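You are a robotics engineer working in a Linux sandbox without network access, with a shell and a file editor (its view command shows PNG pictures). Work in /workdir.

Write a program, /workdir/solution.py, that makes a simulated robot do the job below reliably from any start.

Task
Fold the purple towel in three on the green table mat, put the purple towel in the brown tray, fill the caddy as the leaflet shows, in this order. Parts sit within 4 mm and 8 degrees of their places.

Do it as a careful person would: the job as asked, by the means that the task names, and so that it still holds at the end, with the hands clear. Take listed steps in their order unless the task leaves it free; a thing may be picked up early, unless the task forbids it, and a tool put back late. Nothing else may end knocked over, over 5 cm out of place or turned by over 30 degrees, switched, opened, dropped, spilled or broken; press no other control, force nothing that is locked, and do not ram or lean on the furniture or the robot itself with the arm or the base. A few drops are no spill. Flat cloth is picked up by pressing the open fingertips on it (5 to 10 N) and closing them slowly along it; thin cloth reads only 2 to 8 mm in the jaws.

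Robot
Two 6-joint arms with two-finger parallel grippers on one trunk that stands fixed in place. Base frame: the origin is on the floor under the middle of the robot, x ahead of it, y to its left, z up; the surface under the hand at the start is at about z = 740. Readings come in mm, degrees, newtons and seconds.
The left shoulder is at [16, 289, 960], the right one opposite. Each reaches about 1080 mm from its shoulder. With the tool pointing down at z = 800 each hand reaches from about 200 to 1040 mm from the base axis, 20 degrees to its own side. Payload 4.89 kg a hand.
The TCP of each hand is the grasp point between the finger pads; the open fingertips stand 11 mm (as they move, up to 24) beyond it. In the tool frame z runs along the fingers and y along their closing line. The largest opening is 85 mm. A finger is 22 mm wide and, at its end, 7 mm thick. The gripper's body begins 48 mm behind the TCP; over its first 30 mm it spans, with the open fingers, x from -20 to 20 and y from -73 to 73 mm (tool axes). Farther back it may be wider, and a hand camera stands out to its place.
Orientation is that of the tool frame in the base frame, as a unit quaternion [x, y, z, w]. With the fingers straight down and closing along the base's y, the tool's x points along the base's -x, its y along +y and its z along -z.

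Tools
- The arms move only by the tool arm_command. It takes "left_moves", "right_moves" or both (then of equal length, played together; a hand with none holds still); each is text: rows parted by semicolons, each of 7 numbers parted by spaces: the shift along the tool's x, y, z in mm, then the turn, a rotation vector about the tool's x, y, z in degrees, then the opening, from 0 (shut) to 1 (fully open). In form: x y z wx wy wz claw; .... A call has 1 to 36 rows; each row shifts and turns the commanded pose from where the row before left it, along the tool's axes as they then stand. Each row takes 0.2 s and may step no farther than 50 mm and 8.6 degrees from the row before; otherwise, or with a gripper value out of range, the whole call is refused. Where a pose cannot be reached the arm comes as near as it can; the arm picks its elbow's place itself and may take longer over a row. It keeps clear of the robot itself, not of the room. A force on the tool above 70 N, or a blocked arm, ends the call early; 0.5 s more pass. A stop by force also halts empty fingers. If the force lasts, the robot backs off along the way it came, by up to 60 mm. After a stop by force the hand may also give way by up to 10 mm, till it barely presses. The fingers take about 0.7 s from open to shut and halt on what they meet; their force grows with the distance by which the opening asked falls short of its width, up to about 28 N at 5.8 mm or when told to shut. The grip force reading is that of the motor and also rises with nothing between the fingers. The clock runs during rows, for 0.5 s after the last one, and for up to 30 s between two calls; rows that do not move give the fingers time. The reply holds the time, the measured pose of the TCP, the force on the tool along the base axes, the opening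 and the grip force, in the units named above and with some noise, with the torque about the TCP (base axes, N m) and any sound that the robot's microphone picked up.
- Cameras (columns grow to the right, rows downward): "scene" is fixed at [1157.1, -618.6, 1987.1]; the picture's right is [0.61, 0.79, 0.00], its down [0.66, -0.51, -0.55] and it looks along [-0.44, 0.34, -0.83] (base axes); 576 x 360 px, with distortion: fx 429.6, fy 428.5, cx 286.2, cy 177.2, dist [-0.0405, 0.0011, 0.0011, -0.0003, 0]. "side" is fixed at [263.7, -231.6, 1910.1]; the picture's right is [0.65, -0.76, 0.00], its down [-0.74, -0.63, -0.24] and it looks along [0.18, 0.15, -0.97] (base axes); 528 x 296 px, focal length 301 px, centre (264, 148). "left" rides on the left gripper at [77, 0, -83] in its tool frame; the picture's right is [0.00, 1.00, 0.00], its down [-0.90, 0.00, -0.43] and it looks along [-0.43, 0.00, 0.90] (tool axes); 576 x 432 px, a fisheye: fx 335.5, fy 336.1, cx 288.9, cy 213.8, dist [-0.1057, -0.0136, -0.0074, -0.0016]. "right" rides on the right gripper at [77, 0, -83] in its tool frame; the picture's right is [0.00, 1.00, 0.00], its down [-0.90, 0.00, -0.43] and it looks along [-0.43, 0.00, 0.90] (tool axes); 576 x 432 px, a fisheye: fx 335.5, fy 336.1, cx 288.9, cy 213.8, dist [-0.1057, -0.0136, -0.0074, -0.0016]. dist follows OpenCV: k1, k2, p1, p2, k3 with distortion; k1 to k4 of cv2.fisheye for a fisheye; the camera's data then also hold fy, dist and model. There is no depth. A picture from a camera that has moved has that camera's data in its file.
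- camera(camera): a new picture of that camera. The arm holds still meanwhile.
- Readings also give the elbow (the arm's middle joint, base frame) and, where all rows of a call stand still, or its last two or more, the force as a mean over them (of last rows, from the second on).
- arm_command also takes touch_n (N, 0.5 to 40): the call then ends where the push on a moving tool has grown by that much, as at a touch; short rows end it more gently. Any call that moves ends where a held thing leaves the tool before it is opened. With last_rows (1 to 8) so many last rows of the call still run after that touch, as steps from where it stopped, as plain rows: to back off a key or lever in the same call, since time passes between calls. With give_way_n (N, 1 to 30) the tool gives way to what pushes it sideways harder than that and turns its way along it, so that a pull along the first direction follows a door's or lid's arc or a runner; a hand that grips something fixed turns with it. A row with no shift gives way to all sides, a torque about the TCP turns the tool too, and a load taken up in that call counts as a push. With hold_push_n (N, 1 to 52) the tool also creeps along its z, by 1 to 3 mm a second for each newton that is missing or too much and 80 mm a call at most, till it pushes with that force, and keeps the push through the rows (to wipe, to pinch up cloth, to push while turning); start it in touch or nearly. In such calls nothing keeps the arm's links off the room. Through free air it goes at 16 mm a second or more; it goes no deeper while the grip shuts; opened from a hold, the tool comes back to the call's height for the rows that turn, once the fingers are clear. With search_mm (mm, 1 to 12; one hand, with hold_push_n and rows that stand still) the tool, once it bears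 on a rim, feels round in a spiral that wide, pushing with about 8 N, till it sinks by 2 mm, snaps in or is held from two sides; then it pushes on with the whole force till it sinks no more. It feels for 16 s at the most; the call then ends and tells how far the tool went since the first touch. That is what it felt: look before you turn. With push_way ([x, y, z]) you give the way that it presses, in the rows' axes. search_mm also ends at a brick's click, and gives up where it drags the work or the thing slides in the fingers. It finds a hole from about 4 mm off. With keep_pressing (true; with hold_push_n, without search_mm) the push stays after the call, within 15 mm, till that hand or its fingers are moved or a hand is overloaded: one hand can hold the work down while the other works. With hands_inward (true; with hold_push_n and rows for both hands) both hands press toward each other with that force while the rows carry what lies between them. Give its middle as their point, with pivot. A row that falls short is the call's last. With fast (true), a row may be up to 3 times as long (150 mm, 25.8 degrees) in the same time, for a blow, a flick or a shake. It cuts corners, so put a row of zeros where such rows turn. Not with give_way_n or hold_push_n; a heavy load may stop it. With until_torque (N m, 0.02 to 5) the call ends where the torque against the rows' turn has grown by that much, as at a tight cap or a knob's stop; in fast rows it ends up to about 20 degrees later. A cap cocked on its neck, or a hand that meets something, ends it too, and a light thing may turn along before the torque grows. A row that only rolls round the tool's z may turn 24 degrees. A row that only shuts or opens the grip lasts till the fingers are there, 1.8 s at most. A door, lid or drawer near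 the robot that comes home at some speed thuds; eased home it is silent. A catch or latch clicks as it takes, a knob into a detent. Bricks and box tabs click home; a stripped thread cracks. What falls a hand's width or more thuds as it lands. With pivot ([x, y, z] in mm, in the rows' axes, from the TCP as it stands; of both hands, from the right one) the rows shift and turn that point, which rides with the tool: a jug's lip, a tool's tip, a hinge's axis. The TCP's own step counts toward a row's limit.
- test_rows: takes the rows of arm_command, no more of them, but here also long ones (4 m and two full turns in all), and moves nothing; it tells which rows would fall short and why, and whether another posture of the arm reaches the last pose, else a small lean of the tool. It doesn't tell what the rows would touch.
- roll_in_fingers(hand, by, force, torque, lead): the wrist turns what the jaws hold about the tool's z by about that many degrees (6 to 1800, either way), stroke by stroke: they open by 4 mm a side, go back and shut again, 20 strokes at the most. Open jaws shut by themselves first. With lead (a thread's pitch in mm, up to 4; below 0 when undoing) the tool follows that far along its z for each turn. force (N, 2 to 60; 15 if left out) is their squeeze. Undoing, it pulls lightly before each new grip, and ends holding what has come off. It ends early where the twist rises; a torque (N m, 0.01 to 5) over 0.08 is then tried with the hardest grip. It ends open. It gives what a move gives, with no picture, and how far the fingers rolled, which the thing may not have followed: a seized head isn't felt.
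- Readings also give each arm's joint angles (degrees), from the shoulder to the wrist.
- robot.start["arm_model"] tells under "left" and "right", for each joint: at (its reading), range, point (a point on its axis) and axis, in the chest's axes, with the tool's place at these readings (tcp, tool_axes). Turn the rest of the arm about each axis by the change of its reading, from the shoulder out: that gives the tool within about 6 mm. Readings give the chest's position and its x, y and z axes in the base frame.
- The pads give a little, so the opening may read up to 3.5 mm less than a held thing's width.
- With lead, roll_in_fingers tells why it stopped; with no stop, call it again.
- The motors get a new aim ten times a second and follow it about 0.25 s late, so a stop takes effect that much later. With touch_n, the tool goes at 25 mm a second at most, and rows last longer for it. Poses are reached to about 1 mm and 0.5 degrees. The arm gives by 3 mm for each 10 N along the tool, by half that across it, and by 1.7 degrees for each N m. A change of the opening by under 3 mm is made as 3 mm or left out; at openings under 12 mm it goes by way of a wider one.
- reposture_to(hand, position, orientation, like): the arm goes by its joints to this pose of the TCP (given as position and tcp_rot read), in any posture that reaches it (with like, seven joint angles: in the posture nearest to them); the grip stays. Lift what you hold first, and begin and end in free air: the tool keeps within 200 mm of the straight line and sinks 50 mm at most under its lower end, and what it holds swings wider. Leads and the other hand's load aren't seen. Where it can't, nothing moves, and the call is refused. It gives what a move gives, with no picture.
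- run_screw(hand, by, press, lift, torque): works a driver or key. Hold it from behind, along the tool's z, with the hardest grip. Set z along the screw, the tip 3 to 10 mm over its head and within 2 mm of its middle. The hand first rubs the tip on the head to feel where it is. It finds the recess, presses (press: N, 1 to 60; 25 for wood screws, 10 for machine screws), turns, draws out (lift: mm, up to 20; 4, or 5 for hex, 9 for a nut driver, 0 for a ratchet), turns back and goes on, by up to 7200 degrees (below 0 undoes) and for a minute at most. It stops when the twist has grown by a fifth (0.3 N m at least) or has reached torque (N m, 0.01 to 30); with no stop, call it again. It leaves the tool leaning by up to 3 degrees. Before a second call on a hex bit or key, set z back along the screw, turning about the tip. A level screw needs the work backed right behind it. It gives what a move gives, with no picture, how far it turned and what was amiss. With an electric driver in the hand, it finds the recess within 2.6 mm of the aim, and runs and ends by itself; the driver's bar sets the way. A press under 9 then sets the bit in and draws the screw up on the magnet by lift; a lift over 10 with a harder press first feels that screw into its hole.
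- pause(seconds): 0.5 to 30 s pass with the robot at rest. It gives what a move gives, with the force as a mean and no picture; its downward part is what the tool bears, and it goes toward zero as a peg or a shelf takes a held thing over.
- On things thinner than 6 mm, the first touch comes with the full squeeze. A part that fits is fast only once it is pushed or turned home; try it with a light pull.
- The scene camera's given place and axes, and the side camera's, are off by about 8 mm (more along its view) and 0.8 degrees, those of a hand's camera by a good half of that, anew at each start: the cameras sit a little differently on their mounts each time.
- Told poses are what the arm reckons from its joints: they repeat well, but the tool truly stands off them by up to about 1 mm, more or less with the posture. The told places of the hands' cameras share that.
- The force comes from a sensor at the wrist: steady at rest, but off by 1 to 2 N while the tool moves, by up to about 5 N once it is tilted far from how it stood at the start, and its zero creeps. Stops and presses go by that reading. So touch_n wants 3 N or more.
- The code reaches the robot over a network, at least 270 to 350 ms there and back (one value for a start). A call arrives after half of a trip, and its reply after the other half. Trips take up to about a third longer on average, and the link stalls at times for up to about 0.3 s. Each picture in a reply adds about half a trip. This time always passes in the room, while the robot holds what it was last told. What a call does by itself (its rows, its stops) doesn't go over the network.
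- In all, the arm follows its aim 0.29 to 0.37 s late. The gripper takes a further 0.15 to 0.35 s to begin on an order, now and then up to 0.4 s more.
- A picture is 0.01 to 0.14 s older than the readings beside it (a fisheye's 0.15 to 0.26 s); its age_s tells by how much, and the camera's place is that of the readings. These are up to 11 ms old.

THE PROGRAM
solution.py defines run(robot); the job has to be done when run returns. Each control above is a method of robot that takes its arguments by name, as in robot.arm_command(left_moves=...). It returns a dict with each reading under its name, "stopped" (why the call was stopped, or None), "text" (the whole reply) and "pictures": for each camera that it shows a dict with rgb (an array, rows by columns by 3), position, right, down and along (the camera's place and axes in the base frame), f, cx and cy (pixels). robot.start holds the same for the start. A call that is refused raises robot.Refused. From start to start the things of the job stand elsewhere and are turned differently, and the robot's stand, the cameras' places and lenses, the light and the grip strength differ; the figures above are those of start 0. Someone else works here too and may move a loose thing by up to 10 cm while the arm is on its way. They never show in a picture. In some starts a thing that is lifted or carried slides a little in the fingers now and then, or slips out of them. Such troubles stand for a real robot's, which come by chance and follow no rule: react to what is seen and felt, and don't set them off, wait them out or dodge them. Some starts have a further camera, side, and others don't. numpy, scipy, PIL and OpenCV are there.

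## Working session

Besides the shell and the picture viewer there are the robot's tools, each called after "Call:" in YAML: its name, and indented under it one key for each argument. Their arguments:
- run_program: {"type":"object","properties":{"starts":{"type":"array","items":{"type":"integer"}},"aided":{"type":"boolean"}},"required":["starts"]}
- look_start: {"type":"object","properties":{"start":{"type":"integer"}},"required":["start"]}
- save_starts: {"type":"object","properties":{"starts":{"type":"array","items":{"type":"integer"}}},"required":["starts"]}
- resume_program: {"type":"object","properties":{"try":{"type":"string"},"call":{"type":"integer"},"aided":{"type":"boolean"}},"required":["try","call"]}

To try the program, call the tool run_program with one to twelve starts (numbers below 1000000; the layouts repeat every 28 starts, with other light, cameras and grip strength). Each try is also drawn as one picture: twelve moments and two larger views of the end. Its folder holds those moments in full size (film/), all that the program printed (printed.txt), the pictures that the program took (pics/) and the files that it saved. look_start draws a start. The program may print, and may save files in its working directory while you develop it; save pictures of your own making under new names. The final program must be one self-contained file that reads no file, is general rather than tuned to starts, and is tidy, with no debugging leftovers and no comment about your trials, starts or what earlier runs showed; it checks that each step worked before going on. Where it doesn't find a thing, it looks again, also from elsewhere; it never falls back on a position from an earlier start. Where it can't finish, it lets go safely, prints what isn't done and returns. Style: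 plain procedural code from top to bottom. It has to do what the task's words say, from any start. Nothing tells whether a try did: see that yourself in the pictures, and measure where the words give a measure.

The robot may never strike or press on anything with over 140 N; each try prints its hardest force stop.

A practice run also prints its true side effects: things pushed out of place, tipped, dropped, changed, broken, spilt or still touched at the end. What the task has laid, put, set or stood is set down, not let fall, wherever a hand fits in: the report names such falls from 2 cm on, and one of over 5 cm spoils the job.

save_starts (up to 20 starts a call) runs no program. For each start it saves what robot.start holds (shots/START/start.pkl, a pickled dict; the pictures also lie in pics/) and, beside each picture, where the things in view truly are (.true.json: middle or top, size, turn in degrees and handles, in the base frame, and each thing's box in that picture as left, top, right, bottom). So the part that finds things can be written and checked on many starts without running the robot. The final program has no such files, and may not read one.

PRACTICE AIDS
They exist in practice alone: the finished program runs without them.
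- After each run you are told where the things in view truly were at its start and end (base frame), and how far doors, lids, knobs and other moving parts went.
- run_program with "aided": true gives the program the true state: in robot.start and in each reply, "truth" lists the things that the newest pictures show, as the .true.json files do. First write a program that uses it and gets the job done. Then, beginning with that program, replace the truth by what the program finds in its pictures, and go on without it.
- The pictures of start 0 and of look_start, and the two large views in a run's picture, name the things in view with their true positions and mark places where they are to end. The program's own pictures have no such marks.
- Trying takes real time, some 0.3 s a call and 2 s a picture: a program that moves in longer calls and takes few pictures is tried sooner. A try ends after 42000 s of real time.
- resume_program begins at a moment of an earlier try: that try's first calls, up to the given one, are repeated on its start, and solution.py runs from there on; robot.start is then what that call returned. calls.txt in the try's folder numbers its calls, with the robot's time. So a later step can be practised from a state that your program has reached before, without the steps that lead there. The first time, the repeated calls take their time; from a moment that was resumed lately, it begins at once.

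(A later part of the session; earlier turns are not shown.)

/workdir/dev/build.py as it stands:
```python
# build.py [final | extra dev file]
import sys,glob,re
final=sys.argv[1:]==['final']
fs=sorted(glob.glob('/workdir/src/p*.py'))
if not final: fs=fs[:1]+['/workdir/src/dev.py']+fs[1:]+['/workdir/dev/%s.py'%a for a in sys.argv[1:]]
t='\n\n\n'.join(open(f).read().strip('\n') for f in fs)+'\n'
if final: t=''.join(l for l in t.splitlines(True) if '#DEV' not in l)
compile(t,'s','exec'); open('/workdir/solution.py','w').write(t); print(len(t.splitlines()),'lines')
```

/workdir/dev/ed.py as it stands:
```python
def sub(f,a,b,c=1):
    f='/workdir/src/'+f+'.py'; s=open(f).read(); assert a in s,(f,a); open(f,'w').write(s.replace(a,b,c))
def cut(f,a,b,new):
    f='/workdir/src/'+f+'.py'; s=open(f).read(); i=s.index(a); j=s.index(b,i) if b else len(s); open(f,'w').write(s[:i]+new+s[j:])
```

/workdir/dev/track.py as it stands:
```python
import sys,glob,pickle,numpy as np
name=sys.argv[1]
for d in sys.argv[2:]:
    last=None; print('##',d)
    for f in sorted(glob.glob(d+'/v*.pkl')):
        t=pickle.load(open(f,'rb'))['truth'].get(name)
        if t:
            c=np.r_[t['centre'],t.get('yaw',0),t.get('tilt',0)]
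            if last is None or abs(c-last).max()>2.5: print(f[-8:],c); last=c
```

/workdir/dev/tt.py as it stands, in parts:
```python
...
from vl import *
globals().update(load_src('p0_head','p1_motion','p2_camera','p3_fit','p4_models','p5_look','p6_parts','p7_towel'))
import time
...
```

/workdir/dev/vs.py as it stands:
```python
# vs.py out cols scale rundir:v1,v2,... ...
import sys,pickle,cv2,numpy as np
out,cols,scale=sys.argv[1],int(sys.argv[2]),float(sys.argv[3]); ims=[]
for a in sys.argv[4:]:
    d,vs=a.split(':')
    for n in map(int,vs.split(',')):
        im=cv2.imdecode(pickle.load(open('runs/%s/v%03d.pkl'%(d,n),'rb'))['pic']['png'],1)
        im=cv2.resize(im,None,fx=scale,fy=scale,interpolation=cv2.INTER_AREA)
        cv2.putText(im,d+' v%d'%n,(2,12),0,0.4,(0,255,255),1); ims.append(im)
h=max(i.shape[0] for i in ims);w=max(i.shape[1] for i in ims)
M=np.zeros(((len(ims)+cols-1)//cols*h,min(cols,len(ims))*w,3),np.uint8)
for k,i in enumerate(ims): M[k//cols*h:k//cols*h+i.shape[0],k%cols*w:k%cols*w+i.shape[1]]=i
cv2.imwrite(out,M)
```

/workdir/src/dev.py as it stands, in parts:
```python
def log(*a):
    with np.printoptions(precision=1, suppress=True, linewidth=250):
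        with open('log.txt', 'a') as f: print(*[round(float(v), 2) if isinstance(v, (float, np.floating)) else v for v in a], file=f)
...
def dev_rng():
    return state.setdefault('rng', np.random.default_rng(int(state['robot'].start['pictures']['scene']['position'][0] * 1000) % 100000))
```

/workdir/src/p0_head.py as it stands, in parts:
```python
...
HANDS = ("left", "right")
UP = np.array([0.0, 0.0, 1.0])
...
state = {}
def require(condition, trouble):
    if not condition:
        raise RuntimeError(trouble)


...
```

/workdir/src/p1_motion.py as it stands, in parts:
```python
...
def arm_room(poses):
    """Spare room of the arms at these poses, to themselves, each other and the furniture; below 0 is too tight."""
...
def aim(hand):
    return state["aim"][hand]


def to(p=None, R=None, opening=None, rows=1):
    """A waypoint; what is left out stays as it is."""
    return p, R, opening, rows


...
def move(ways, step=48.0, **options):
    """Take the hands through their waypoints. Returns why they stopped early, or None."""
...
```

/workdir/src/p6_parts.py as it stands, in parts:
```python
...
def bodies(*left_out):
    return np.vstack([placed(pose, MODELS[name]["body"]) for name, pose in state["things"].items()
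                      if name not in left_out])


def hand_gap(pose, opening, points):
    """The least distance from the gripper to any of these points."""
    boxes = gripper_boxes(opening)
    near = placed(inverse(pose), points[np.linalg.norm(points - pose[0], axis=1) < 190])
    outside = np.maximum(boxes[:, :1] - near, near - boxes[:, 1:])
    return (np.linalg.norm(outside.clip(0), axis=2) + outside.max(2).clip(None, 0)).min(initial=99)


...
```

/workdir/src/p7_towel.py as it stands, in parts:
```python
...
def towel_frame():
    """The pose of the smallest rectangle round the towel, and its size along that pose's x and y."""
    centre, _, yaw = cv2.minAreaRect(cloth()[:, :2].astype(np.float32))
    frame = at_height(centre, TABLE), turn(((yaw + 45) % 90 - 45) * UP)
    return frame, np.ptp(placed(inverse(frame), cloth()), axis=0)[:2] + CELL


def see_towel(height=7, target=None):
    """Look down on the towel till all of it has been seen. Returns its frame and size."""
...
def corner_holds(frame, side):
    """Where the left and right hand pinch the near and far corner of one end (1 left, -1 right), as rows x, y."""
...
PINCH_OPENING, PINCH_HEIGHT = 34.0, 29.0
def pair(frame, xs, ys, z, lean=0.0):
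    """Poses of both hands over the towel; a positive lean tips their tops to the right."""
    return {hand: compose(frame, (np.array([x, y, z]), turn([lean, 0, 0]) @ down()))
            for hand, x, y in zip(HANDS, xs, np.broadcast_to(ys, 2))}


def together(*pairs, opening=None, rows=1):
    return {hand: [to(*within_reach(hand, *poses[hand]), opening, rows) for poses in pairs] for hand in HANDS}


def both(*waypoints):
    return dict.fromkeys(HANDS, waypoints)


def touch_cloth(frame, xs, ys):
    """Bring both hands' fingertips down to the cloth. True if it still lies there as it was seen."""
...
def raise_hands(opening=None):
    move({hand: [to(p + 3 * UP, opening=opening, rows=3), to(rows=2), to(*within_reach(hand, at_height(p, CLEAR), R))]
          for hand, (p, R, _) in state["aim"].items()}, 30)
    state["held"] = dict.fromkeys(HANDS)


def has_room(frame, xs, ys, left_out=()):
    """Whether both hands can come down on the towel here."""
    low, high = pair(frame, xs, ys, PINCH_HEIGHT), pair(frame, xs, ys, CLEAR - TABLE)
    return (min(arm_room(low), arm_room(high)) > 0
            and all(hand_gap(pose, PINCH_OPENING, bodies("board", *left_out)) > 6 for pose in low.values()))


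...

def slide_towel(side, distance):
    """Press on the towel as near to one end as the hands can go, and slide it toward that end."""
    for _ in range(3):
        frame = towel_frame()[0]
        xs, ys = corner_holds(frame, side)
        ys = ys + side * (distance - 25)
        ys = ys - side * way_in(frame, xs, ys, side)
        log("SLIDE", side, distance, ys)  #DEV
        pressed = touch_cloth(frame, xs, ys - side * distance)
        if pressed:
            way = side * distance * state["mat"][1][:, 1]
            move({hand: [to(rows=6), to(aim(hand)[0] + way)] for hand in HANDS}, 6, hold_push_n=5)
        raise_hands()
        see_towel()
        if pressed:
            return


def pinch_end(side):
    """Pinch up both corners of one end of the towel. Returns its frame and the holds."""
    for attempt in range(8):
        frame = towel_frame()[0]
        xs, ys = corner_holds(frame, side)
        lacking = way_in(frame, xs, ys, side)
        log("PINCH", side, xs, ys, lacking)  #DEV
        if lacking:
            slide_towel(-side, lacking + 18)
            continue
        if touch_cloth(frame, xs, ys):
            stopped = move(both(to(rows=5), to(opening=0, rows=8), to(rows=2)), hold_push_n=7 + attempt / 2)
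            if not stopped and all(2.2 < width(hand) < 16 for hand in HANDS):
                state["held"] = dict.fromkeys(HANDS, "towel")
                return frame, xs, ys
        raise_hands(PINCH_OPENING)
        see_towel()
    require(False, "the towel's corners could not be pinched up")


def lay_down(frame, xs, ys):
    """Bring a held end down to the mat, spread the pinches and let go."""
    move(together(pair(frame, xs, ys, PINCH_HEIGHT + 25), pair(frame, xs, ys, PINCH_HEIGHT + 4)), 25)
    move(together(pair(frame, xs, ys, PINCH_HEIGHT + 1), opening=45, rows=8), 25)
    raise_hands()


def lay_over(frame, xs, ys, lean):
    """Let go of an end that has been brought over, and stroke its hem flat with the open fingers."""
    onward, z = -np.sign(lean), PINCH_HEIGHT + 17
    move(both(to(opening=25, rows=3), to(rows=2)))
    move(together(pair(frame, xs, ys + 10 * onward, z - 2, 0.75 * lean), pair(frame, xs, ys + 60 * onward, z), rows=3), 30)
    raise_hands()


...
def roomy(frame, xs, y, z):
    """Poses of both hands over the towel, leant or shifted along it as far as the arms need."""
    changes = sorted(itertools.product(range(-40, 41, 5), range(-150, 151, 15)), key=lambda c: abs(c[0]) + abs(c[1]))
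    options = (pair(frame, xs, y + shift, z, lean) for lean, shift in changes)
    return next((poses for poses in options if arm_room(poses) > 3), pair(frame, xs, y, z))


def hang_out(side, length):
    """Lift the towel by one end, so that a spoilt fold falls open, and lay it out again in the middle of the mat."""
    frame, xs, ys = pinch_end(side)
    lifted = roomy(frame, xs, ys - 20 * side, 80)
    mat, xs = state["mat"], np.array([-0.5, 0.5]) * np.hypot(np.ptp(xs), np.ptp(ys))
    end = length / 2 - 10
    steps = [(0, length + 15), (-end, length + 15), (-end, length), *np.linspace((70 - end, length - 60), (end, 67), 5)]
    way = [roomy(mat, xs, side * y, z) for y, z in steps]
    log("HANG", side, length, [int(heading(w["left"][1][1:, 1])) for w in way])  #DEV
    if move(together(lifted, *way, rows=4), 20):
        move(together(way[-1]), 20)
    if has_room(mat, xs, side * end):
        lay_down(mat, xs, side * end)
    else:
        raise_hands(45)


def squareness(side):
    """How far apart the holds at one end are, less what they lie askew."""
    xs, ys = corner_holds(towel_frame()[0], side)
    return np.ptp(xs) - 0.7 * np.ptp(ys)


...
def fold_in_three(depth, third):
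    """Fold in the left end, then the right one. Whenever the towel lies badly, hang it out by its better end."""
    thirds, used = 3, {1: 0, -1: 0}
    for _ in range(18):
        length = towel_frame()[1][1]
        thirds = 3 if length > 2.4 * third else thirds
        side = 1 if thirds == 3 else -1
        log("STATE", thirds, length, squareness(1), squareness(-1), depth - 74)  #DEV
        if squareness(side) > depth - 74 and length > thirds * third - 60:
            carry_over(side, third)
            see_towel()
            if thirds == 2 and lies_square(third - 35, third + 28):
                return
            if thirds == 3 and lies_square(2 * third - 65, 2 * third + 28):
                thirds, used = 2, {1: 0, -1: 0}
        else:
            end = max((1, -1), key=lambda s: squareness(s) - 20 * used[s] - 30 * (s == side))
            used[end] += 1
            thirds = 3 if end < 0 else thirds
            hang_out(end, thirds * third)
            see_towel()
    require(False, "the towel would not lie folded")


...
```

```bash
cd /workdir && cat > /tmp/e.py <<'E'
import sys; sys.path.insert(0,'/workdir/dev')
from ed import *
cut('p7_towel','def slide_towel(','def pinch_end','''def slide_towel(side, distance):
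    """Press on the towel as near to one end as the hands can go, and slide it toward that end."""
    for _ in range(3):
        frame = towel_frame()[0]
        xs, ys = corner_holds(frame, side)
        free = [y for y in np.min(side * ys) - 25 + np.arange(distance, -250, -5) if has_room(frame, xs, side * y)]
        require(free, "the hands have no room over the towel")
        first = max(free[0] - distance, free[-1])
        log("SLIDE", side, distance, first, free[0])  #DEV
        pressed = touch_cloth(frame, xs, side * first)
        if pressed:
            way = side * (free[0] - first) * state["mat"][1][:, 1]
            move({hand: [to(rows=6), to(aim(hand)[0] + way)] for hand in HANDS}, 6, hold_push_n=5)
        raise_hands()
        see_towel()
        if pressed:
            return


''')
sub('p7_towel','''            stopped = move(both(to(rows=5), to(opening=0, rows=8), to(rows=2)), hold_push_n=7 + attempt / 2)
            if not stopped and all(''','''            force = 7 + attempt / 2
            if move(both(to(rows=5), to(opening=0, rows=8), to(rows=2)), hold_push_n=force):
                move(both(to(rows=4)), hold_push_n=force)
            if all(''')
sub('p7_towel','''    move(together(pair(frame, xs, ys + 10 * onward, z - 2, 0.75 * lean), pair(frame, xs, ys + 60 * onward, z), rows=3), 30)''',
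'''    ends = [pair(frame, xs, ys + stroke * onward, z) for stroke in (60, 45, 30, 15)]
    end = next((poses for poses in ends if clear_of_things(poses)), ends[-1])
    move(together(pair(frame, xs, ys + 10 * onward, z - 2, 0.75 * lean), end, rows=3), 30)''')
sub('p7_towel','''def has_room(frame''','''def clear_of_things(poses, left_out=()):
    return all(hand_gap(pose, PINCH_OPENING, bodies("board", *left_out)) > 6 for pose in poses.values())


def has_room(frame''')
sub('p7_towel','''    return (min(arm_room(low), arm_room(high)) > 0
            and all(hand_gap(pose, PINCH_OPENING, bodies("board", *left_out)) > 6 for pose in low.values()))''','''    return min(arm_room(low), arm_room(high)) > 0 and clear_of_things(low, left_out)''')
cut('p7_towel','def hang_out(','def squareness','''def hang_out(side, length):
    """Lift the towel by one end, so that a spoilt fold falls open, and lay it out again in the middle of the mat."""
    frame, xs, ys = pinch_end(side)
    mat, level, end = state["mat"], np.array([-0.5, 0.5]) * np.hypot(np.ptp(xs), np.ptp(ys)), length / 2 - 10
    steps = [(0, length + 25), (-end, length + 25), (-end, length), *np.linspace((70 - end, length - 60), (end, 67), 5)]
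    top, *laying = (roomy(mat, level, side * y, z) for y, z in steps)
    log("HANG", side, length)  #DEV
    if move(together(roomy(frame, xs, ys - 20 * side, 80), top), 20):
        return lay_down(frame, xs, ys)
    if move(together(*laying, rows=4), 20):
        move(together(laying[-1]), 20)
    return lay_down(mat, level, side * end) if has_room(mat, level, side * end) else raise_hands(45)


''')
sub('p7_towel','hang_out(end, thirds * third)','hang_out(end, 3 * third if thirds == 3 else 2 * third + 25)')
sub('p7_towel','third - 35, third + 28','third - 35, third + 38')
E
python3 /tmp/e.py && cat > dev/x7.py <<'E'
COUNT = []
def swing_over(ways, step):
    side = np.sign(ways['left'][0][0][1] - ways['left'][-1][0][1]); COUNT.append(side)
    if COUNT.count(side) > 1 or side != state.setdefault('forced', dev_rng().choice([1, -1, -1])): return move(ways, step)
    k, hand = dev_rng().integers(7, 14), HANDS[dev_rng().integers(2)]
    log('FORCED SLIP', side, k, hand)
    if move({h: w[:k] for h, w in ways.items()}, step): log('REAL SLIP'); return 'slip'
    move({hand: [to(aim(hand)[0] + 15 * UP, opening=30, rows=2), to(rows=3), to(opening=0)]})
    return 'slip'
E
python3 dev/build.py x7
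```

```text
1566 lines
```

Call:
run_program:
  starts: [0,3,4,7,8,9,10,15,16,18,21,23]
  aided: true

```text
start 0: the program ran to its end; ended at 687 s after 279 calls; force stops 0; side effects: none; picture: runs/039_start0/film.png
truly, at the start (base frame, mm): purple towel middle [505.0, -159.0, 743.0], its own corners [[349.0, -383.0, 744.0], [647.0, -386.0, 743.0], [655.0, 56.0, 745.0], [357.0, 59.0, 742.0]], 100% lying open; green table mat top [505.0, -160.0, 740.0], turned -90.0 degrees; tray top [493.0, -528.0, 745.0], turned -85.0 degrees; white soap caddy middle [592.0, 118.0, 759.0], turned -120.0 degrees; slatted drainer middle [369.0, 251.0, 756.0], turned -54.0 degrees; pink soap middle [360.0, 48.0, 754.0], turned -88.0 degrees; small orange bottle middle [457.0, 146.0, 784.0], turned 104.0 degrees; small green bottle middle [440.0, 59.0, 757.0], turned -4.0 degrees; small blue bottle middle [620.0, 241.0, 784.0], turned -75.0 degrees; caddy board middle [504.0, 189.0, 744.0], turned -89.0 degrees; brown tray middle [493.0, -528.0, 754.0], turned -85.0 degrees; leaflet middle [873.0, -9.0, 873.0], turned -97.0 degrees; green linen box middle [660.0, 370.0, 775.0], turned -90.0 degrees; teal t-shirt middle [840.0, -663.0, 770.0], its own corners (two of the hem, then the upper outer ends) [[786.0, -679.0, 741.0], [798.0, -617.0, 741.0], [822.0, -567.0, 741.0], [885.0, -681.0, 741.0]], the middle of its top edge [828.0, -612.0, 773.0], 21% lying open
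truly, at the end (base frame, mm): purple towel middle [489.0, -533.0, 758.0], its own corners [[332.0, -485.0, 748.0], [619.0, -433.0, 753.0], [640.0, -567.0, 754.0], [359.0, -583.0, 754.0]], 33% lying open; green table mat top [505.0, -160.0, 740.0], turned -90.0 degrees; tray top [493.0, -528.0, 745.0], turned -85.0 degrees; white soap caddy middle [590.0, 121.0, 759.0], turned -123.0 degrees; slatted drainer middle [569.0, 135.0, 765.0], turned -123.0 degrees; pink soap middle [569.0, 135.0, 782.0], turned -123.0 degrees; small orange bottle middle [642.0, 141.0, 793.0], turned 161.0 degrees; small green bottle middle [618.0, 103.0, 793.0], turned -46.0 degrees; small blue bottle middle [593.0, 65.0, 793.0], turned -139.0 degrees; brown tray middle [493.0, -528.0, 754.0], turned -85.0 degrees; green linen box middle [660.0, 370.0, 775.0], turned -90.0 degrees; caddy board middle [504.0, 189.0, 744.0], turned -89.0 degrees
Done: the towel lies folded in the tray and the caddy is filled.

start 3: the program ran to its end; ended at 612 s after 268 calls; force stops 0; side effects: none; picture: runs/039_start3/film.png
truly, at the start (base frame, mm): purple towel middle [505.0, -259.0, 743.0], its own corners [[349.0, -483.0, 744.0], [647.0, -486.0, 743.0], [655.0, -44.0, 745.0], [357.0, -41.0, 742.0]], 100% lying open; green table mat top [505.0, -260.0, 740.0], turned -90.0 degrees; tray top [499.0, -623.0, 745.0], turned -95.0 degrees; white soap caddy middle [624.0, 20.0, 759.0], turned 58.0 degrees; slatted drainer middle [353.0, 144.0, 756.0], turned -124.0 degrees; pink soap middle [358.0, -66.0, 754.0], turned -165.0 degrees; small orange bottle middle [481.0, 88.0, 784.0], turned -113.0 degrees; small green bottle middle [449.0, -72.0, 781.0], turned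 -1.0 degrees; small blue bottle middle [450.0, 147.0, 784.0], turned -90.0 degrees; brown tray middle [499.0, -623.0, 754.0], turned -95.0 degrees; caddy board middle [490.0, 85.0, 744.0], turned -90.0 degrees; leaflet middle [866.0, -126.0, 873.0], turned -93.0 degrees; green linen box middle [666.0, 261.0, 775.0], turned -90.0 degrees; teal t-shirt middle [840.0, -763.0, 770.0], its own corners (two of the hem, then the upper outer ends) [[786.0, -779.0, 741.0], [799.0, -716.0, 741.0], [822.0, -667.0, 741.0], [885.0, -780.0, 741.0]], the middle of its top edge [828.0, -712.0, 773.0], 21% lying open
truly, at the end (base frame, mm): purple towel middle [491.0, -615.0, 759.0], its own corners [[348.0, -560.0, 748.0], [640.0, -555.0, 778.0], [613.0, -684.0, 762.0], [340.0, -640.0, 748.0]], 30% lying open; green table mat top [505.0, -260.0, 740.0], turned -90.0 degrees; tray top [499.0, -623.0, 745.0], turned -95.0 degrees; white soap caddy middle [624.0, 20.0, 759.0], turned 58.0 degrees; slatted drainer middle [645.0, 8.0, 765.0], turned -122.0 degrees; pink soap middle [645.0, 8.0, 782.0], turned -122.0 degrees; small orange bottle middle [571.0, 0.0, 793.0], turned -55.0 degrees; small green bottle middle [596.0, 38.0, 793.0], turned -5.0 degrees; small blue bottle middle [620.0, 77.0, 793.0], turned -31.0 degrees; brown tray middle [499.0, -623.0, 754.0], turned -95.0 degrees; green linen box middle [666.0, 261.0, 775.0], turned -90.0 degrees
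Done: the towel lies folded in the tray and the caddy is filled.

start 4: the program ran to its end; ended at 642 s after 281 calls; force stops 0; side effects: none; picture: runs/039_start4/film.png
truly, at the start (base frame, mm): purple towel middle [455.0, -109.0, 743.0], its own corners [[299.0, -333.0, 744.0], [597.0, -336.0, 743.0], [605.0, 106.0, 745.0], [307.0, 109.0, 743.0]], 100% lying open; green table mat top [455.0, -110.0, 740.0], turned -90.0 degrees; tray top [467.0, -511.0, 745.0], turned -85.0 degrees; white soap caddy middle [556.0, 181.0, 759.0], turned 33.0 degrees; slatted drainer middle [390.0, 312.0, 756.0], turned -46.0 degrees; pink soap middle [311.0, 112.0, 756.0], turned -124.0 degrees; small orange bottle middle [401.0, 86.0, 781.0], turned -176.0 degrees; small green bottle middle [407.0, 228.0, 784.0], turned -164.0 degrees; small blue bottle middle [466.0, 313.0, 784.0], turned 79.0 degrees; green linen box middle [610.0, 420.0, 775.0], turned -90.0 degrees; caddy board middle [434.0, 234.0, 744.0], turned -88.0 degrees; leaflet middle [826.0, -36.0, 873.0], turned -97.0 degrees; brown tray middle [467.0, -511.0, 754.0], turned -85.0 degrees
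truly, at the end (base frame, mm): purple towel middle [464.0, -520.0, 760.0], its own corners [[317.0, -477.0, 756.0], [602.0, -459.0, 787.0], [590.0, -574.0, 755.0], [308.0, -544.0, 785.0]], 31% lying open; green table mat top [455.0, -110.0, 740.0], turned -90.0 degrees; tray top [467.0, -511.0, 745.0], turned -85.0 degrees; white soap caddy middle [556.0, 182.0, 759.0], turned 32.0 degrees; slatted drainer middle [569.0, 161.0, 765.0], turned 32.0 degrees; pink soap middle [569.0, 161.0, 782.0], turned -148.0 degrees; small orange bottle middle [500.0, 187.0, 793.0], turned -157.0 degrees; small green bottle middle [538.0, 211.0, 793.0], turned -162.0 degrees; small blue bottle middle [576.0, 235.0, 793.0], turned 115.0 degrees; brown tray middle [467.0, -511.0, 754.0], turned -85.0 degrees; green linen box middle [610.0, 420.0, 775.0], turned -90.0 degrees; caddy board middle [434.0, 234.0, 744.0], turned -88.0 degrees; banded pack of pillowcases middle [378.0, -886.0, 967.0], turned 179.0 degrees; banded pack of pillowcases middle [378.0, -886.0, 932.0], turned -178.0 degrees; banded pack of pillowcases middle [378.0, -886.0, 897.0], turned -178.0 degrees; teal t-shirt middle [790.0, -613.0, 770.0], its own corners (two of the hem, then the upper outer ends) [[736.0, -629.0, 741.0], [749.0, -566.0, 741.0], [772.0, -517.0, 741.0], [835.0, -630.0, 741.0]], the middle of its top edge [778.0, -562.0, 773.0], 21% lying open
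Done: the towel lies folded in the tray and the caddy is filled.

start 7: the program ran to its end; ended at 808 s after 357 calls; force stops 0; side effects: none; picture: runs/039_start7/film.png
truly, at the start (base frame, mm): purple towel middle [555.0, -159.0, 743.0], its own corners [[399.0, -383.0, 744.0], [697.0, -386.0, 743.0], [705.0, 56.0, 745.0], [407.0, 59.0, 743.0]], 100% lying open; green table mat top [555.0, -160.0, 740.0], turned -90.0 degrees; tray top [545.0, -574.0, 745.0], turned -96.0 degrees; white soap caddy middle [688.0, 199.0, 759.0], turned 37.0 degrees; slatted drainer middle [395.0, 196.0, 756.0], turned -4.0 degrees; pink soap middle [422.0, 130.0, 757.0], turned 0.0 degrees; small orange bottle middle [439.0, 47.0, 781.0], turned -119.0 degrees; small green bottle middle [608.0, 26.0, 781.0], turned 111.0 degrees; small blue bottle middle [335.0, 267.0, 753.0], turned 88.0 degrees; caddy board middle [540.0, 185.0, 744.0], turned -90.0 degrees; green linen box middle [710.0, 370.0, 775.0], turned -90.0 degrees; brown tray middle [545.0, -574.0, 754.0], turned -96.0 degrees
truly, at the end (base frame, mm): purple towel middle [542.0, -578.0, 760.0], its own corners [[396.0, -506.0, 748.0], [687.0, -515.0, 763.0], [680.0, -594.0, 774.0], [397.0, -555.0, 772.0]], 31% lying open; green table mat top [555.0, -160.0, 740.0], turned -90.0 degrees; tray top [545.0, -574.0, 745.0], turned -96.0 degrees; white soap caddy middle [688.0, 200.0, 759.0], turned 37.0 degrees; slatted drainer middle [702.0, 179.0, 765.0], turned 38.0 degrees; pink soap middle [703.0, 179.0, 782.0], turned 37.0 degrees; small orange bottle middle [631.0, 200.0, 793.0], turned -95.0 degrees; small green bottle middle [667.0, 227.0, 793.0], turned 102.0 degrees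; small blue bottle middle [702.0, 254.0, 793.0], turned -14.0 degrees; brown tray middle [545.0, -574.0, 754.0], turned -96.0 degrees; green linen box middle [710.0, 370.0, 775.0], turned -90.0 degrees; caddy board middle [540.0, 185.0, 744.0], turned -90.0 degrees
Done: the towel lies folded in the tray and the caddy is filled.

start 8: the program ran to its end; ended at 708 s after 303 calls; force stops 0; side effects: none; picture: runs/039_start8/film.png
truly, at the start (base frame, mm): purple towel middle [554.0, -159.0, 746.0], its own corners [[405.0, -375.0, 771.0], [694.0, -387.0, 743.0], [703.0, 55.0, 744.0], [410.0, 51.0, 756.0]], 99% lying open; green table mat top [555.0, -160.0, 740.0], turned -90.0 degrees; tray top [565.0, -483.0, 745.0], turned -105.0 degrees; white soap caddy middle [658.0, 169.0, 759.0], turned -91.0 degrees; slatted drainer middle [403.0, 252.0, 753.0], turned -91.0 degrees; pink soap middle [451.0, 27.0, 749.0], turned -134.0 degrees; small orange bottle middle [575.0, 35.0, 758.0], turned -3.0 degrees; small green bottle middle [493.0, 131.0, 784.0], turned 1.0 degrees; small blue bottle middle [504.0, 228.0, 784.0], turned -136.0 degrees; caddy board middle [557.0, 172.0, 744.0], turned -91.0 degrees; green linen box middle [688.0, 373.0, 775.0], turned -89.0 degrees; brown tray middle [565.0, -483.0, 754.0], turned -105.0 degrees
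truly, at the end (base frame, mm): purple towel middle [563.0, -490.0, 760.0], its own corners [[424.0, -410.0, 755.0], [716.0, -452.0, 778.0], [680.0, -578.0, 756.0], [411.0, -479.0, 749.0]], 29% lying open; green table mat top [555.0, -160.0, 740.0], turned -90.0 degrees; tray top [565.0, -485.0, 745.0], turned -105.0 degrees; white soap caddy middle [659.0, 169.0, 759.0], turned -91.0 degrees; slatted drainer middle [635.0, 170.0, 765.0], turned -91.0 degrees; pink soap middle [634.0, 170.0, 782.0], turned -90.0 degrees; small orange bottle middle [693.0, 214.0, 793.0], turned -89.0 degrees; small green bottle middle [693.0, 168.0, 793.0], turned 5.0 degrees; small blue bottle middle [692.0, 124.0, 793.0], turned 163.0 degrees; brown tray middle [565.0, -485.0, 754.0], turned -105.0 degrees; green linen box middle [688.0, 373.0, 775.0], turned -89.0 degrees; caddy board middle [557.0, 172.0, 744.0], turned -91.0 degrees
Done: the towel lies folded in the tray and the caddy is filled.

start 9: the program ran to its end; ended at 621 s after 259 calls; force stops 0; side effects: none; picture: runs/039_start9/film.png
truly, at the start (base frame, mm): purple towel middle [505.0, -259.0, 743.0], its own corners [[349.0, -483.0, 744.0], [647.0, -486.0, 743.0], [655.0, -44.0, 745.0], [357.0, -41.0, 743.0]], 100% lying open; green table mat top [505.0, -260.0, 740.0], turned -90.0 degrees; tray top [506.0, -647.0, 745.0], turned -94.0 degrees; white soap caddy middle [623.0, 44.0, 759.0], turned -151.0 degrees; slatted drainer middle [337.0, 150.0, 755.0], turned -64.0 degrees; pink soap middle [361.0, -9.0, 756.0], turned -79.0 degrees; small orange bottle middle [485.0, 66.0, 784.0], turned 16.0 degrees; small green bottle middle [453.0, -68.0, 757.0], turned -16.0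 degrees; small blue bottle middle [355.0, 56.0, 784.0], turned -67.0 degrees; caddy board middle [491.0, 78.0, 744.0], turned -94.0 degrees; brown tray middle [506.0, -647.0, 754.0], turned -94.0 degrees; leaflet middle [866.0, -149.0, 873.0], turned -80.0 degrees; green linen box middle [660.0, 270.0, 775.0], turned -90.0 degrees
truly, at the end (base frame, mm): purple towel middle [502.0, -645.0, 762.0], its own corners [[362.0, -590.0, 757.0], [647.0, -588.0, 770.0], [631.0, -689.0, 754.0], [348.0, -654.0, 765.0]], 28% lying open; green table mat top [505.0, -260.0, 740.0], turned -90.0 degrees; tray top [506.0, -647.0, 745.0], turned -94.0 degrees; white soap caddy middle [623.0, 43.0, 759.0], turned -151.0 degrees; slatted drainer middle [612.0, 65.0, 765.0], turned -151.0 degrees; pink soap middle [611.0, 64.0, 782.0], turned -151.0 degrees; small orange bottle middle [679.0, 36.0, 793.0], turned 46.0 degrees; small green bottle middle [640.0, 14.0, 793.0], turned -84.0 degrees; small blue bottle middle [601.0, -8.0, 793.0], turned -37.0 degrees; brown tray middle [506.0, -647.0, 754.0], turned -94.0 degrees; green linen box middle [660.0, 270.0, 775.0], turned -90.0 degrees
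Done: the towel lies folded in the tray and the caddy is filled.

start 10: the program ran to its end; ended at 745 s after 315 calls; force stops 0; side effects: none; picture: runs/039_start10/film.png
truly, at the start (base frame, mm): purple towel middle [555.0, -159.0, 743.0], its own corners [[399.0, -383.0, 744.0], [697.0, -386.0, 743.0], [705.0, 56.0, 745.0], [407.0, 59.0, 743.0]], 100% lying open; green table mat top [555.0, -160.0, 740.0], turned -90.0 degrees; tray top [579.0, -542.0, 745.0], turned -84.0 degrees; white soap caddy middle [674.0, 206.0, 759.0], turned -159.0 degrees; slatted drainer middle [386.0, 88.0, 753.0], turned -77.0 degrees; pink soap middle [534.0, 27.0, 755.0], turned 73.0 degrees; small orange bottle middle [461.0, 115.0, 761.0], turned 4.0 degrees; small green bottle middle [543.0, 100.0, 784.0], turned -172.0 degrees; small blue bottle middle [455.0, 315.0, 753.0], turned 0.0 degrees; caddy board middle [540.0, 185.0, 744.0], turned -90.0 degrees; green linen box middle [693.0, 376.0, 775.0], turned -90.0 degrees; brown tray middle [579.0, -542.0, 754.0], turned -84.0 degrees; leaflet middle [896.0, -44.0, 873.0], turned -92.0 degrees; teal t-shirt middle [890.0, -663.0, 770.0], its own corners (two of the hem, then the upper outer ends) [[836.0, -679.0, 741.0], [849.0, -616.0, 741.0], [872.0, -567.0, 741.0], [935.0, -680.0, 741.0]], the middle of its top edge [878.0, -612.0, 773.0], 21% lying open
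truly, at the end (base frame, mm): purple towel middle [576.0, -534.0, 758.0], its own corners [[422.0, -501.0, 751.0], [700.0, -448.0, 772.0], [721.0, -571.0, 757.0], [451.0, -591.0, 753.0]], 30% lying open; green table mat top [555.0, -160.0, 740.0], turned -90.0 degrees; tray top [579.0, -544.0, 745.0], turned -85.0 degrees; white soap caddy middle [674.0, 207.0, 759.0], turned -159.0 degrees; slatted drainer middle [666.0, 232.0, 765.0], turned -159.0 degrees; pink soap middle [668.0, 230.0, 782.0], turned 21.0 degrees; small orange bottle middle [728.0, 191.0, 793.0], turned 69.0 degrees; small green bottle middle [686.0, 175.0, 793.0], turned 177.0 degrees; small blue bottle middle [644.0, 159.0, 793.0], turned 50.0 degrees; brown tray middle [579.0, -544.0, 754.0], turned -85.0 degrees; green linen box middle [693.0, 376.0, 775.0], turned -90.0 degrees; caddy board middle [540.0, 185.0, 744.0], turned -90.0 degrees
Done: the towel lies folded in the tray and the caddy is filled.

start 15: the program ran to its end; ended at 594 s after 255 calls; force stops 0; side effects: none; picture: runs/039_start15/film.png
truly, at the start (base frame, mm): purple towel middle [405.0, -160.0, 743.0], its own corners [[249.0, -383.0, 744.0], [547.0, -386.0, 743.0], [552.0, 56.0, 744.0], [258.0, 59.0, 743.0]], 100% lying open; green table mat top [405.0, -160.0, 740.0], turned -90.0 degrees; tray top [404.0, -529.0, 745.0], turned -82.0 degrees; white soap caddy middle [482.0, 185.0, 759.0], turned -90.0 degrees; slatted drainer middle [249.0, 244.0, 756.0], turned -72.0 degrees; pink soap middle [318.0, 133.0, 757.0], turned 83.0 degrees; small orange bottle middle [462.0, 83.0, 762.0], turned -78.0 degrees; small green bottle middle [358.0, 195.0, 784.0], turned 97.0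 degrees; small blue bottle middle [350.0, 247.0, 784.0], turned -90.0 degrees; caddy board middle [390.0, 185.0, 744.0], turned -90.0 degrees; green linen box middle [559.0, 371.0, 775.0], turned -92.0 degrees; leaflet middle [752.0, -45.0, 873.0], turned -76.0 degrees; brown tray middle [404.0, -529.0, 754.0], turned -82.0 degrees; teal t-shirt middle [740.0, -663.0, 770.0], its own corners (two of the hem, then the upper outer ends) [[686.0, -679.0, 741.0], [698.0, -617.0, 741.0], [722.0, -567.0, 741.0], [785.0, -681.0, 741.0]], the middle of its top edge [728.0, -612.0, 773.0], 21% lying open
truly, at the end (base frame, mm): purple towel middle [394.0, -530.0, 760.0], its own corners [[234.0, -498.0, 748.0], [521.0, -443.0, 752.0], [546.0, -553.0, 759.0], [275.0, -586.0, 755.0]], 30% lying open; green table mat top [405.0, -160.0, 740.0], turned -90.0 degrees; tray top [404.0, -529.0, 745.0], turned -82.0 degrees; white soap caddy middle [482.0, 185.0, 759.0], turned -90.0 degrees; slatted drainer middle [456.0, 185.0, 765.0], turned -90.0 degrees; pink soap middle [458.0, 185.0, 782.0], turned 90.0 degrees; small orange bottle middle [516.0, 230.0, 793.0], turned -144.0 degrees; small green bottle middle [516.0, 185.0, 793.0], turned 130.0 degrees; small blue bottle middle [516.0, 140.0, 793.0], turned -150.0 degrees; brown tray middle [404.0, -529.0, 754.0], turned -82.0 degrees; green linen box middle [559.0, 371.0, 775.0], turned -92.0 degrees; caddy board middle [390.0, 185.0, 744.0], turned -90.0 degrees; teal t-shirt middle [740.0, -663.0, 770.0], its own corners (two of the hem, then the upper outer ends) [[686.0, -679.0, 741.0], [698.0, -617.0, 741.0], [722.0, -567.0, 741.0], [785.0, -681.0, 741.0]], the middle of its top edge [728.0, -612.0, 773.0], 21%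 lying open
Done: the towel lies folded in the tray and the caddy is filled.

start 16: the program ran to its end; ended at 722 s after 313 calls; force stops 0; side effects: none; picture: runs/039_start16/film.png
truly, at the start (base frame, mm): purple towel middle [555.0, -109.0, 743.0], its own corners [[399.0, -333.0, 744.0], [697.0, -336.0, 743.0], [705.0, 106.0, 745.0], [407.0, 109.0, 742.0]], 100% lying open; green table mat top [555.0, -110.0, 740.0], turned -90.0 degrees; tray top [540.0, -508.0, 745.0], turned -94.0 degrees; white soap caddy middle [647.0, 152.0, 759.0], turned -85.0 degrees; slatted drainer middle [405.0, 286.0, 756.0], turned 102.0 degrees; pink soap middle [422.0, 180.0, 757.0], turned 0.0 degrees; small orange bottle middle [540.0, 152.0, 784.0], turned -107.0 degrees; small green bottle middle [413.0, 98.0, 781.0], turned 20.0 degrees; small blue bottle middle [604.0, 263.0, 784.0], turned -64.0 degrees; green linen box middle [634.0, 424.0, 775.0], turned -87.0 degrees; caddy board middle [540.0, 235.0, 744.0], turned -90.0 degrees; brown tray middle [540.0, -508.0, 754.0], turned -94.0 degrees; leaflet middle [912.0, 57.0, 873.0], turned -90.0 degrees
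truly, at the end (base frame, mm): purple towel middle [532.0, -504.0, 760.0], its own corners [[395.0, -458.0, 748.0], [671.0, -462.0, 781.0], [667.0, -567.0, 754.0], [395.0, -537.0, 753.0]], 28% lying open; green table mat top [555.0, -110.0, 740.0], turned -90.0 degrees; tray top [540.0, -508.0, 745.0], turned -94.0 degrees; white soap caddy middle [648.0, 152.0, 759.0], turned -85.0 degrees; slatted drainer middle [623.0, 150.0, 765.0], turned 95.0 degrees; pink soap middle [623.0, 149.0, 782.0], turned -85.0 degrees; small orange bottle middle [678.0, 200.0, 793.0], turned -163.0 degrees; small green bottle middle [681.0, 155.0, 793.0], turned 23.0 degrees; small blue bottle middle [686.0, 110.0, 793.0], turned -122.0 degrees; brown tray middle [540.0, -508.0, 754.0], turned -94.0 degrees; green linen box middle [634.0, 424.0, 775.0], turned -87.0 degrees; caddy board middle [540.0, 235.0, 744.0], turned -90.0 degrees; banded pack of pillowcases middle [478.0, -886.0, 967.0], turned 179.0 degrees; banded pack of pillowcases middle [478.0, -886.0, 932.0], turned -178.0 degrees; banded pack of pillowcases middle [478.0, -886.0, 897.0], turned -178.0 degrees
Done: the towel lies folded in the tray and the caddy is filled.

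start 18: the program ran to its end; ended at 560 s after 250 calls; force stops 0; side effects: none; picture: runs/039_start18/film.png
truly, at the start (base frame, mm): purple towel middle [455.0, -109.0, 743.0], its own corners [[299.0, -333.0, 744.0], [597.0, -336.0, 743.0], [605.0, 106.0, 744.0], [307.0, 109.0, 743.0]], 100% lying open; green table mat top [455.0, -110.0, 740.0], turned -90.0 degrees; tray top [457.0, -491.0, 745.0], turned -77.0 degrees; white soap caddy middle [520.0, 195.0, 759.0], turned -121.0 degrees; slatted drainer middle [325.0, 278.0, 756.0], turned -89.0 degrees; pink soap middle [321.0, 87.0, 755.0], turned -82.0 degrees; small orange bottle middle [392.0, 248.0, 784.0], turned 36.0 degrees; small green bottle middle [357.0, 197.0, 784.0], turned -171.0 degrees; small blue bottle middle [388.0, 376.0, 753.0], turned -179.0 degrees; caddy board middle [444.0, 241.0, 744.0], turned -89.0 degrees; leaflet middle [805.0, 52.0, 873.0], turned -87.0 degrees; green linen box middle [610.0, 420.0, 775.0], turned -90.0 degrees; brown tray middle [457.0, -491.0, 754.0], turned -77.0 degrees
truly, at the end (base frame, mm): purple towel middle [454.0, -499.0, 760.0], its own corners [[303.0, -472.0, 749.0], [588.0, -412.0, 769.0], [595.0, -532.0, 754.0], [308.0, -555.0, 755.0]], 29% lying open; green table mat top [455.0, -110.0, 740.0], turned -90.0 degrees; tray top [457.0, -491.0, 745.0], turned -77.0 degrees; white soap caddy middle [520.0, 195.0, 759.0], turned -121.0 degrees; slatted drainer middle [499.0, 208.0, 765.0], turned -122.0 degrees; pink soap middle [499.0, 208.0, 782.0], turned -122.0 degrees; small orange bottle middle [573.0, 215.0, 793.0], turned 95.0 degrees; small green bottle middle [549.0, 177.0, 793.0], turned -175.0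 degrees; small blue bottle middle [525.0, 139.0, 793.0], turned -58.0 degrees; brown tray middle [457.0, -491.0, 754.0], turned -77.0 degrees; green linen box middle [610.0, 420.0, 775.0], turned -90.0 degrees; caddy board middle [444.0, 241.0, 744.0], turned -89.0 degrees; banded pack of pillowcases middle [378.0, -886.0, 967.0], turned 179.0 degrees; banded pack of pillowcases middle [378.0, -886.0, 932.0], turned -178.0 degrees; banded pack of pillowcases middle [377.0, -886.0, 897.0], turned -178.0 degrees; teal t-shirt middle [790.0, -613.0, 770.0], its own corners (two of the hem, then the upper outer ends) [[736.0, -629.0, 741.0], [748.0, -567.0, 741.0], [772.0, -517.0, 741.0], [835.0, -631.0, 741.0]], the middle of its top edge [778.0, -562.0, 773.0], 21% lying open
Done: the towel lies folded in the tray and the caddy is filled.

start 21: the program ran to its end; ended at 606 s after 258 calls; force stops 0; side effects: none; picture: runs/039_start21/film.png
truly, at the start (base frame, mm): purple towel middle [555.0, -159.0, 743.0], its own corners [[399.0, -383.0, 744.0], [697.0, -386.0, 743.0], [705.0, 56.0, 745.0], [407.0, 59.0, 743.0]], 100% lying open; green table mat top [555.0, -160.0, 740.0], turned -90.0 degrees; tray top [568.0, -557.0, 745.0], turned -76.0 degrees; white soap caddy middle [695.0, 164.0, 759.0], turned 159.0 degrees; slatted drainer middle [422.0, 225.0, 756.0], turned -90.0 degrees; pink soap middle [570.0, 28.0, 755.0], turned -143.0 degrees; small orange bottle middle [430.0, 27.0, 781.0], turned -56.0 degrees; small green bottle middle [466.0, 148.0, 784.0], turned 159.0 degrees; small blue bottle middle [493.0, 213.0, 784.0], turned 127.0 degrees; brown tray middle [568.0, -557.0, 754.0], turned -76.0 degrees; caddy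 board middle [540.0, 185.0, 744.0], turned -90.0 degrees; green linen box middle [710.0, 370.0, 775.0], turned -90.0 degrees
truly, at the end (base frame, mm): purple towel middle [560.0, -570.0, 763.0], its own corners [[404.0, -553.0, 748.0], [688.0, -476.0, 776.0], [701.0, -556.0, 764.0], [417.0, -596.0, 790.0]], 28% lying open; green table mat top [555.0, -160.0, 740.0], turned -90.0 degrees; tray top [568.0, -557.0, 745.0], turned -76.0 degrees; white soap caddy middle [695.0, 164.0, 759.0], turned 159.0 degrees; slatted drainer middle [704.0, 187.0, 765.0], turned -21.0 degrees; pink soap middle [703.0, 187.0, 782.0], turned 158.0 degrees; small orange bottle middle [725.0, 115.0, 793.0], turned -64.0 degrees; small green bottle middle [683.0, 133.0, 793.0], turned 168.0 degrees; small blue bottle middle [641.0, 149.0, 793.0], turned 135.0 degrees; brown tray middle [568.0, -557.0, 754.0], turned -76.0 degrees; green linen box middle [710.0, 370.0, 775.0], turned -90.0 degrees; caddy board middle [540.0, 185.0, 744.0], turned -90.0 degrees
Done: the towel lies folded in the tray and the caddy is filled.

start 23: the program ran to its end; ended at 241 s after 102 calls; force stops 0; side effects: none; picture: runs/039_start23/film.png
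truly, at the start (base frame, mm): purple towel middle [554.0, -209.0, 747.0], its own corners [[408.0, -426.0, 764.0], [698.0, -427.0, 766.0], [703.0, 5.0, 744.0], [410.0, 2.0, 761.0]], 98% lying open; green table mat top [555.0, -210.0, 740.0], turned -90.0 degrees; tray top [560.0, -514.0, 745.0], turned -105.0 degrees; white soap caddy middle [675.0, 98.0, 759.0], turned 34.0 degrees; slatted drainer middle [378.0, 166.0, 753.0], turned 120.0 degrees; pink soap middle [456.0, -19.0, 749.0], turned -171.0 degrees; small orange bottle middle [471.0, 121.0, 784.0], turned 65.0 degrees; small green bottle middle [549.0, 4.0, 757.0], turned 1.0 degrees; small blue bottle middle [522.0, 193.0, 784.0], turned -108.0 degrees; caddy board middle [546.0, 135.0, 744.0], turned -89.0 degrees; brown tray middle [560.0, -514.0, 754.0], turned -105.0 degrees; green linen box middle [710.0, 320.0, 775.0], turned -90.0 degrees; leaflet middle [928.0, -75.0, 873.0], turned -82.0 degrees; teal t-shirt middle [890.0, -713.0, 770.0], its own corners (two of the hem, then the upper outer ends) [[836.0, -729.0, 741.0], [848.0, -667.0, 741.0], [872.0, -617.0, 741.0], [935.0, -731.0, 741.0]], the middle of its top edge [878.0, -662.0, 773.0], 21% lying open
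truly, at the end (base frame, mm): purple towel middle [552.0, -280.0, 750.0], its own corners [[408.0, -421.0, 765.0], [696.0, -427.0, 770.0], [703.0, -95.0, 744.0], [404.0, -92.0, 743.0]], 76% lying open; green table mat top [555.0, -210.0, 740.0], turned -90.0 degrees; tray top [560.0, -514.0, 745.0], turned -105.0 degrees; white soap caddy middle [675.0, 98.0, 759.0], turned 34.0 degrees; slatted drainer middle [378.0, 166.0, 753.0], turned 120.0 degrees; pink soap middle [519.0, 9.0, 749.0], turned -171.0 degrees; small orange bottle middle [471.0, 121.0, 784.0], turned 65.0 degrees; small green bottle middle [535.0, 70.0, 784.0], turned -51.0 degrees; small blue bottle middle [522.0, 193.0, 784.0], turned -108.0 degrees; brown tray middle [560.0, -514.0, 754.0], turned -105.0 degrees; green linen box middle [710.0, 320.0, 775.0], turned -90.0 degrees; caddy board middle [546.0, 135.0, 744.0], turned -89.0 degrees
Stopped because the soap was not found. Not done: fold the towel, put it in the tray, fill the caddy.
```

```bash
cd /workdir && grep -A40 "^SLIDE" runs/039_start23/log.txt | grep -v "t=" | cut -c1-200 | head -40; python3 dev/track.py "pink soap" runs/039_start23; python3 dev/vs.py /tmp/a.png 3 0.8 039_start23:15,16,17,18,19,22
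```

```text
SLIDE -1 100 -2.97 97.03
   view 14 right 
   changed area 4.0
calibrate right 0.74 [4.4 0.5 3.5 0.  0.  0. ]
   view 15 right 
TOWEL seen [ 549.3 -263.1] yaw -1.57 [310.5 352. ] fill 0.92
TOWEL true [[408, -421, 765], [696, -427, 770], [703, -95, 744], [404, -92, 743]] hull [[404, -92], [408, -421], [696, -427], [703, -95]] 780.0 0.76
   view 16 left 
   view 17 left 
   detect soap [(0.64, 1.0), (0.75, 0.62)]
   found soap [458.3 -19.8 755.1] tilt 1.87 yaw 9.07 ERR [ 2.3 -0.8  6.1] dtilt 1.87 dyaw 0.07
CLEAR ['soap']
PICK soap left 13.13 [ 0. -0. -1.] 9.07 (36, 58)
   view 18 left 
   view 19 left 
   detect soap [(0.6, 1.0), (0.58, 0.95)]
   found soap [454.  -18.7 752.2] tilt 4.96 yaw 10.18 ERR [-2.   0.3  3.2] dtilt 4.96 dyaw 1.18
   view 20 left 
   last look 0.0 [0. 0. 0.]
GRASP FAILED False 58.0
CLEAR ['soap']
PICK soap left 21.59 [ 0.1 -0.  -1. ] -79.92 (56, 78)
   view 21 left 
   view 22 left 
## runs/039_start23
v001.pkl [ 456.  -19.  749. -171.    0.]
v020.pkl [ 519.    9.  749. -171.    0.]
```

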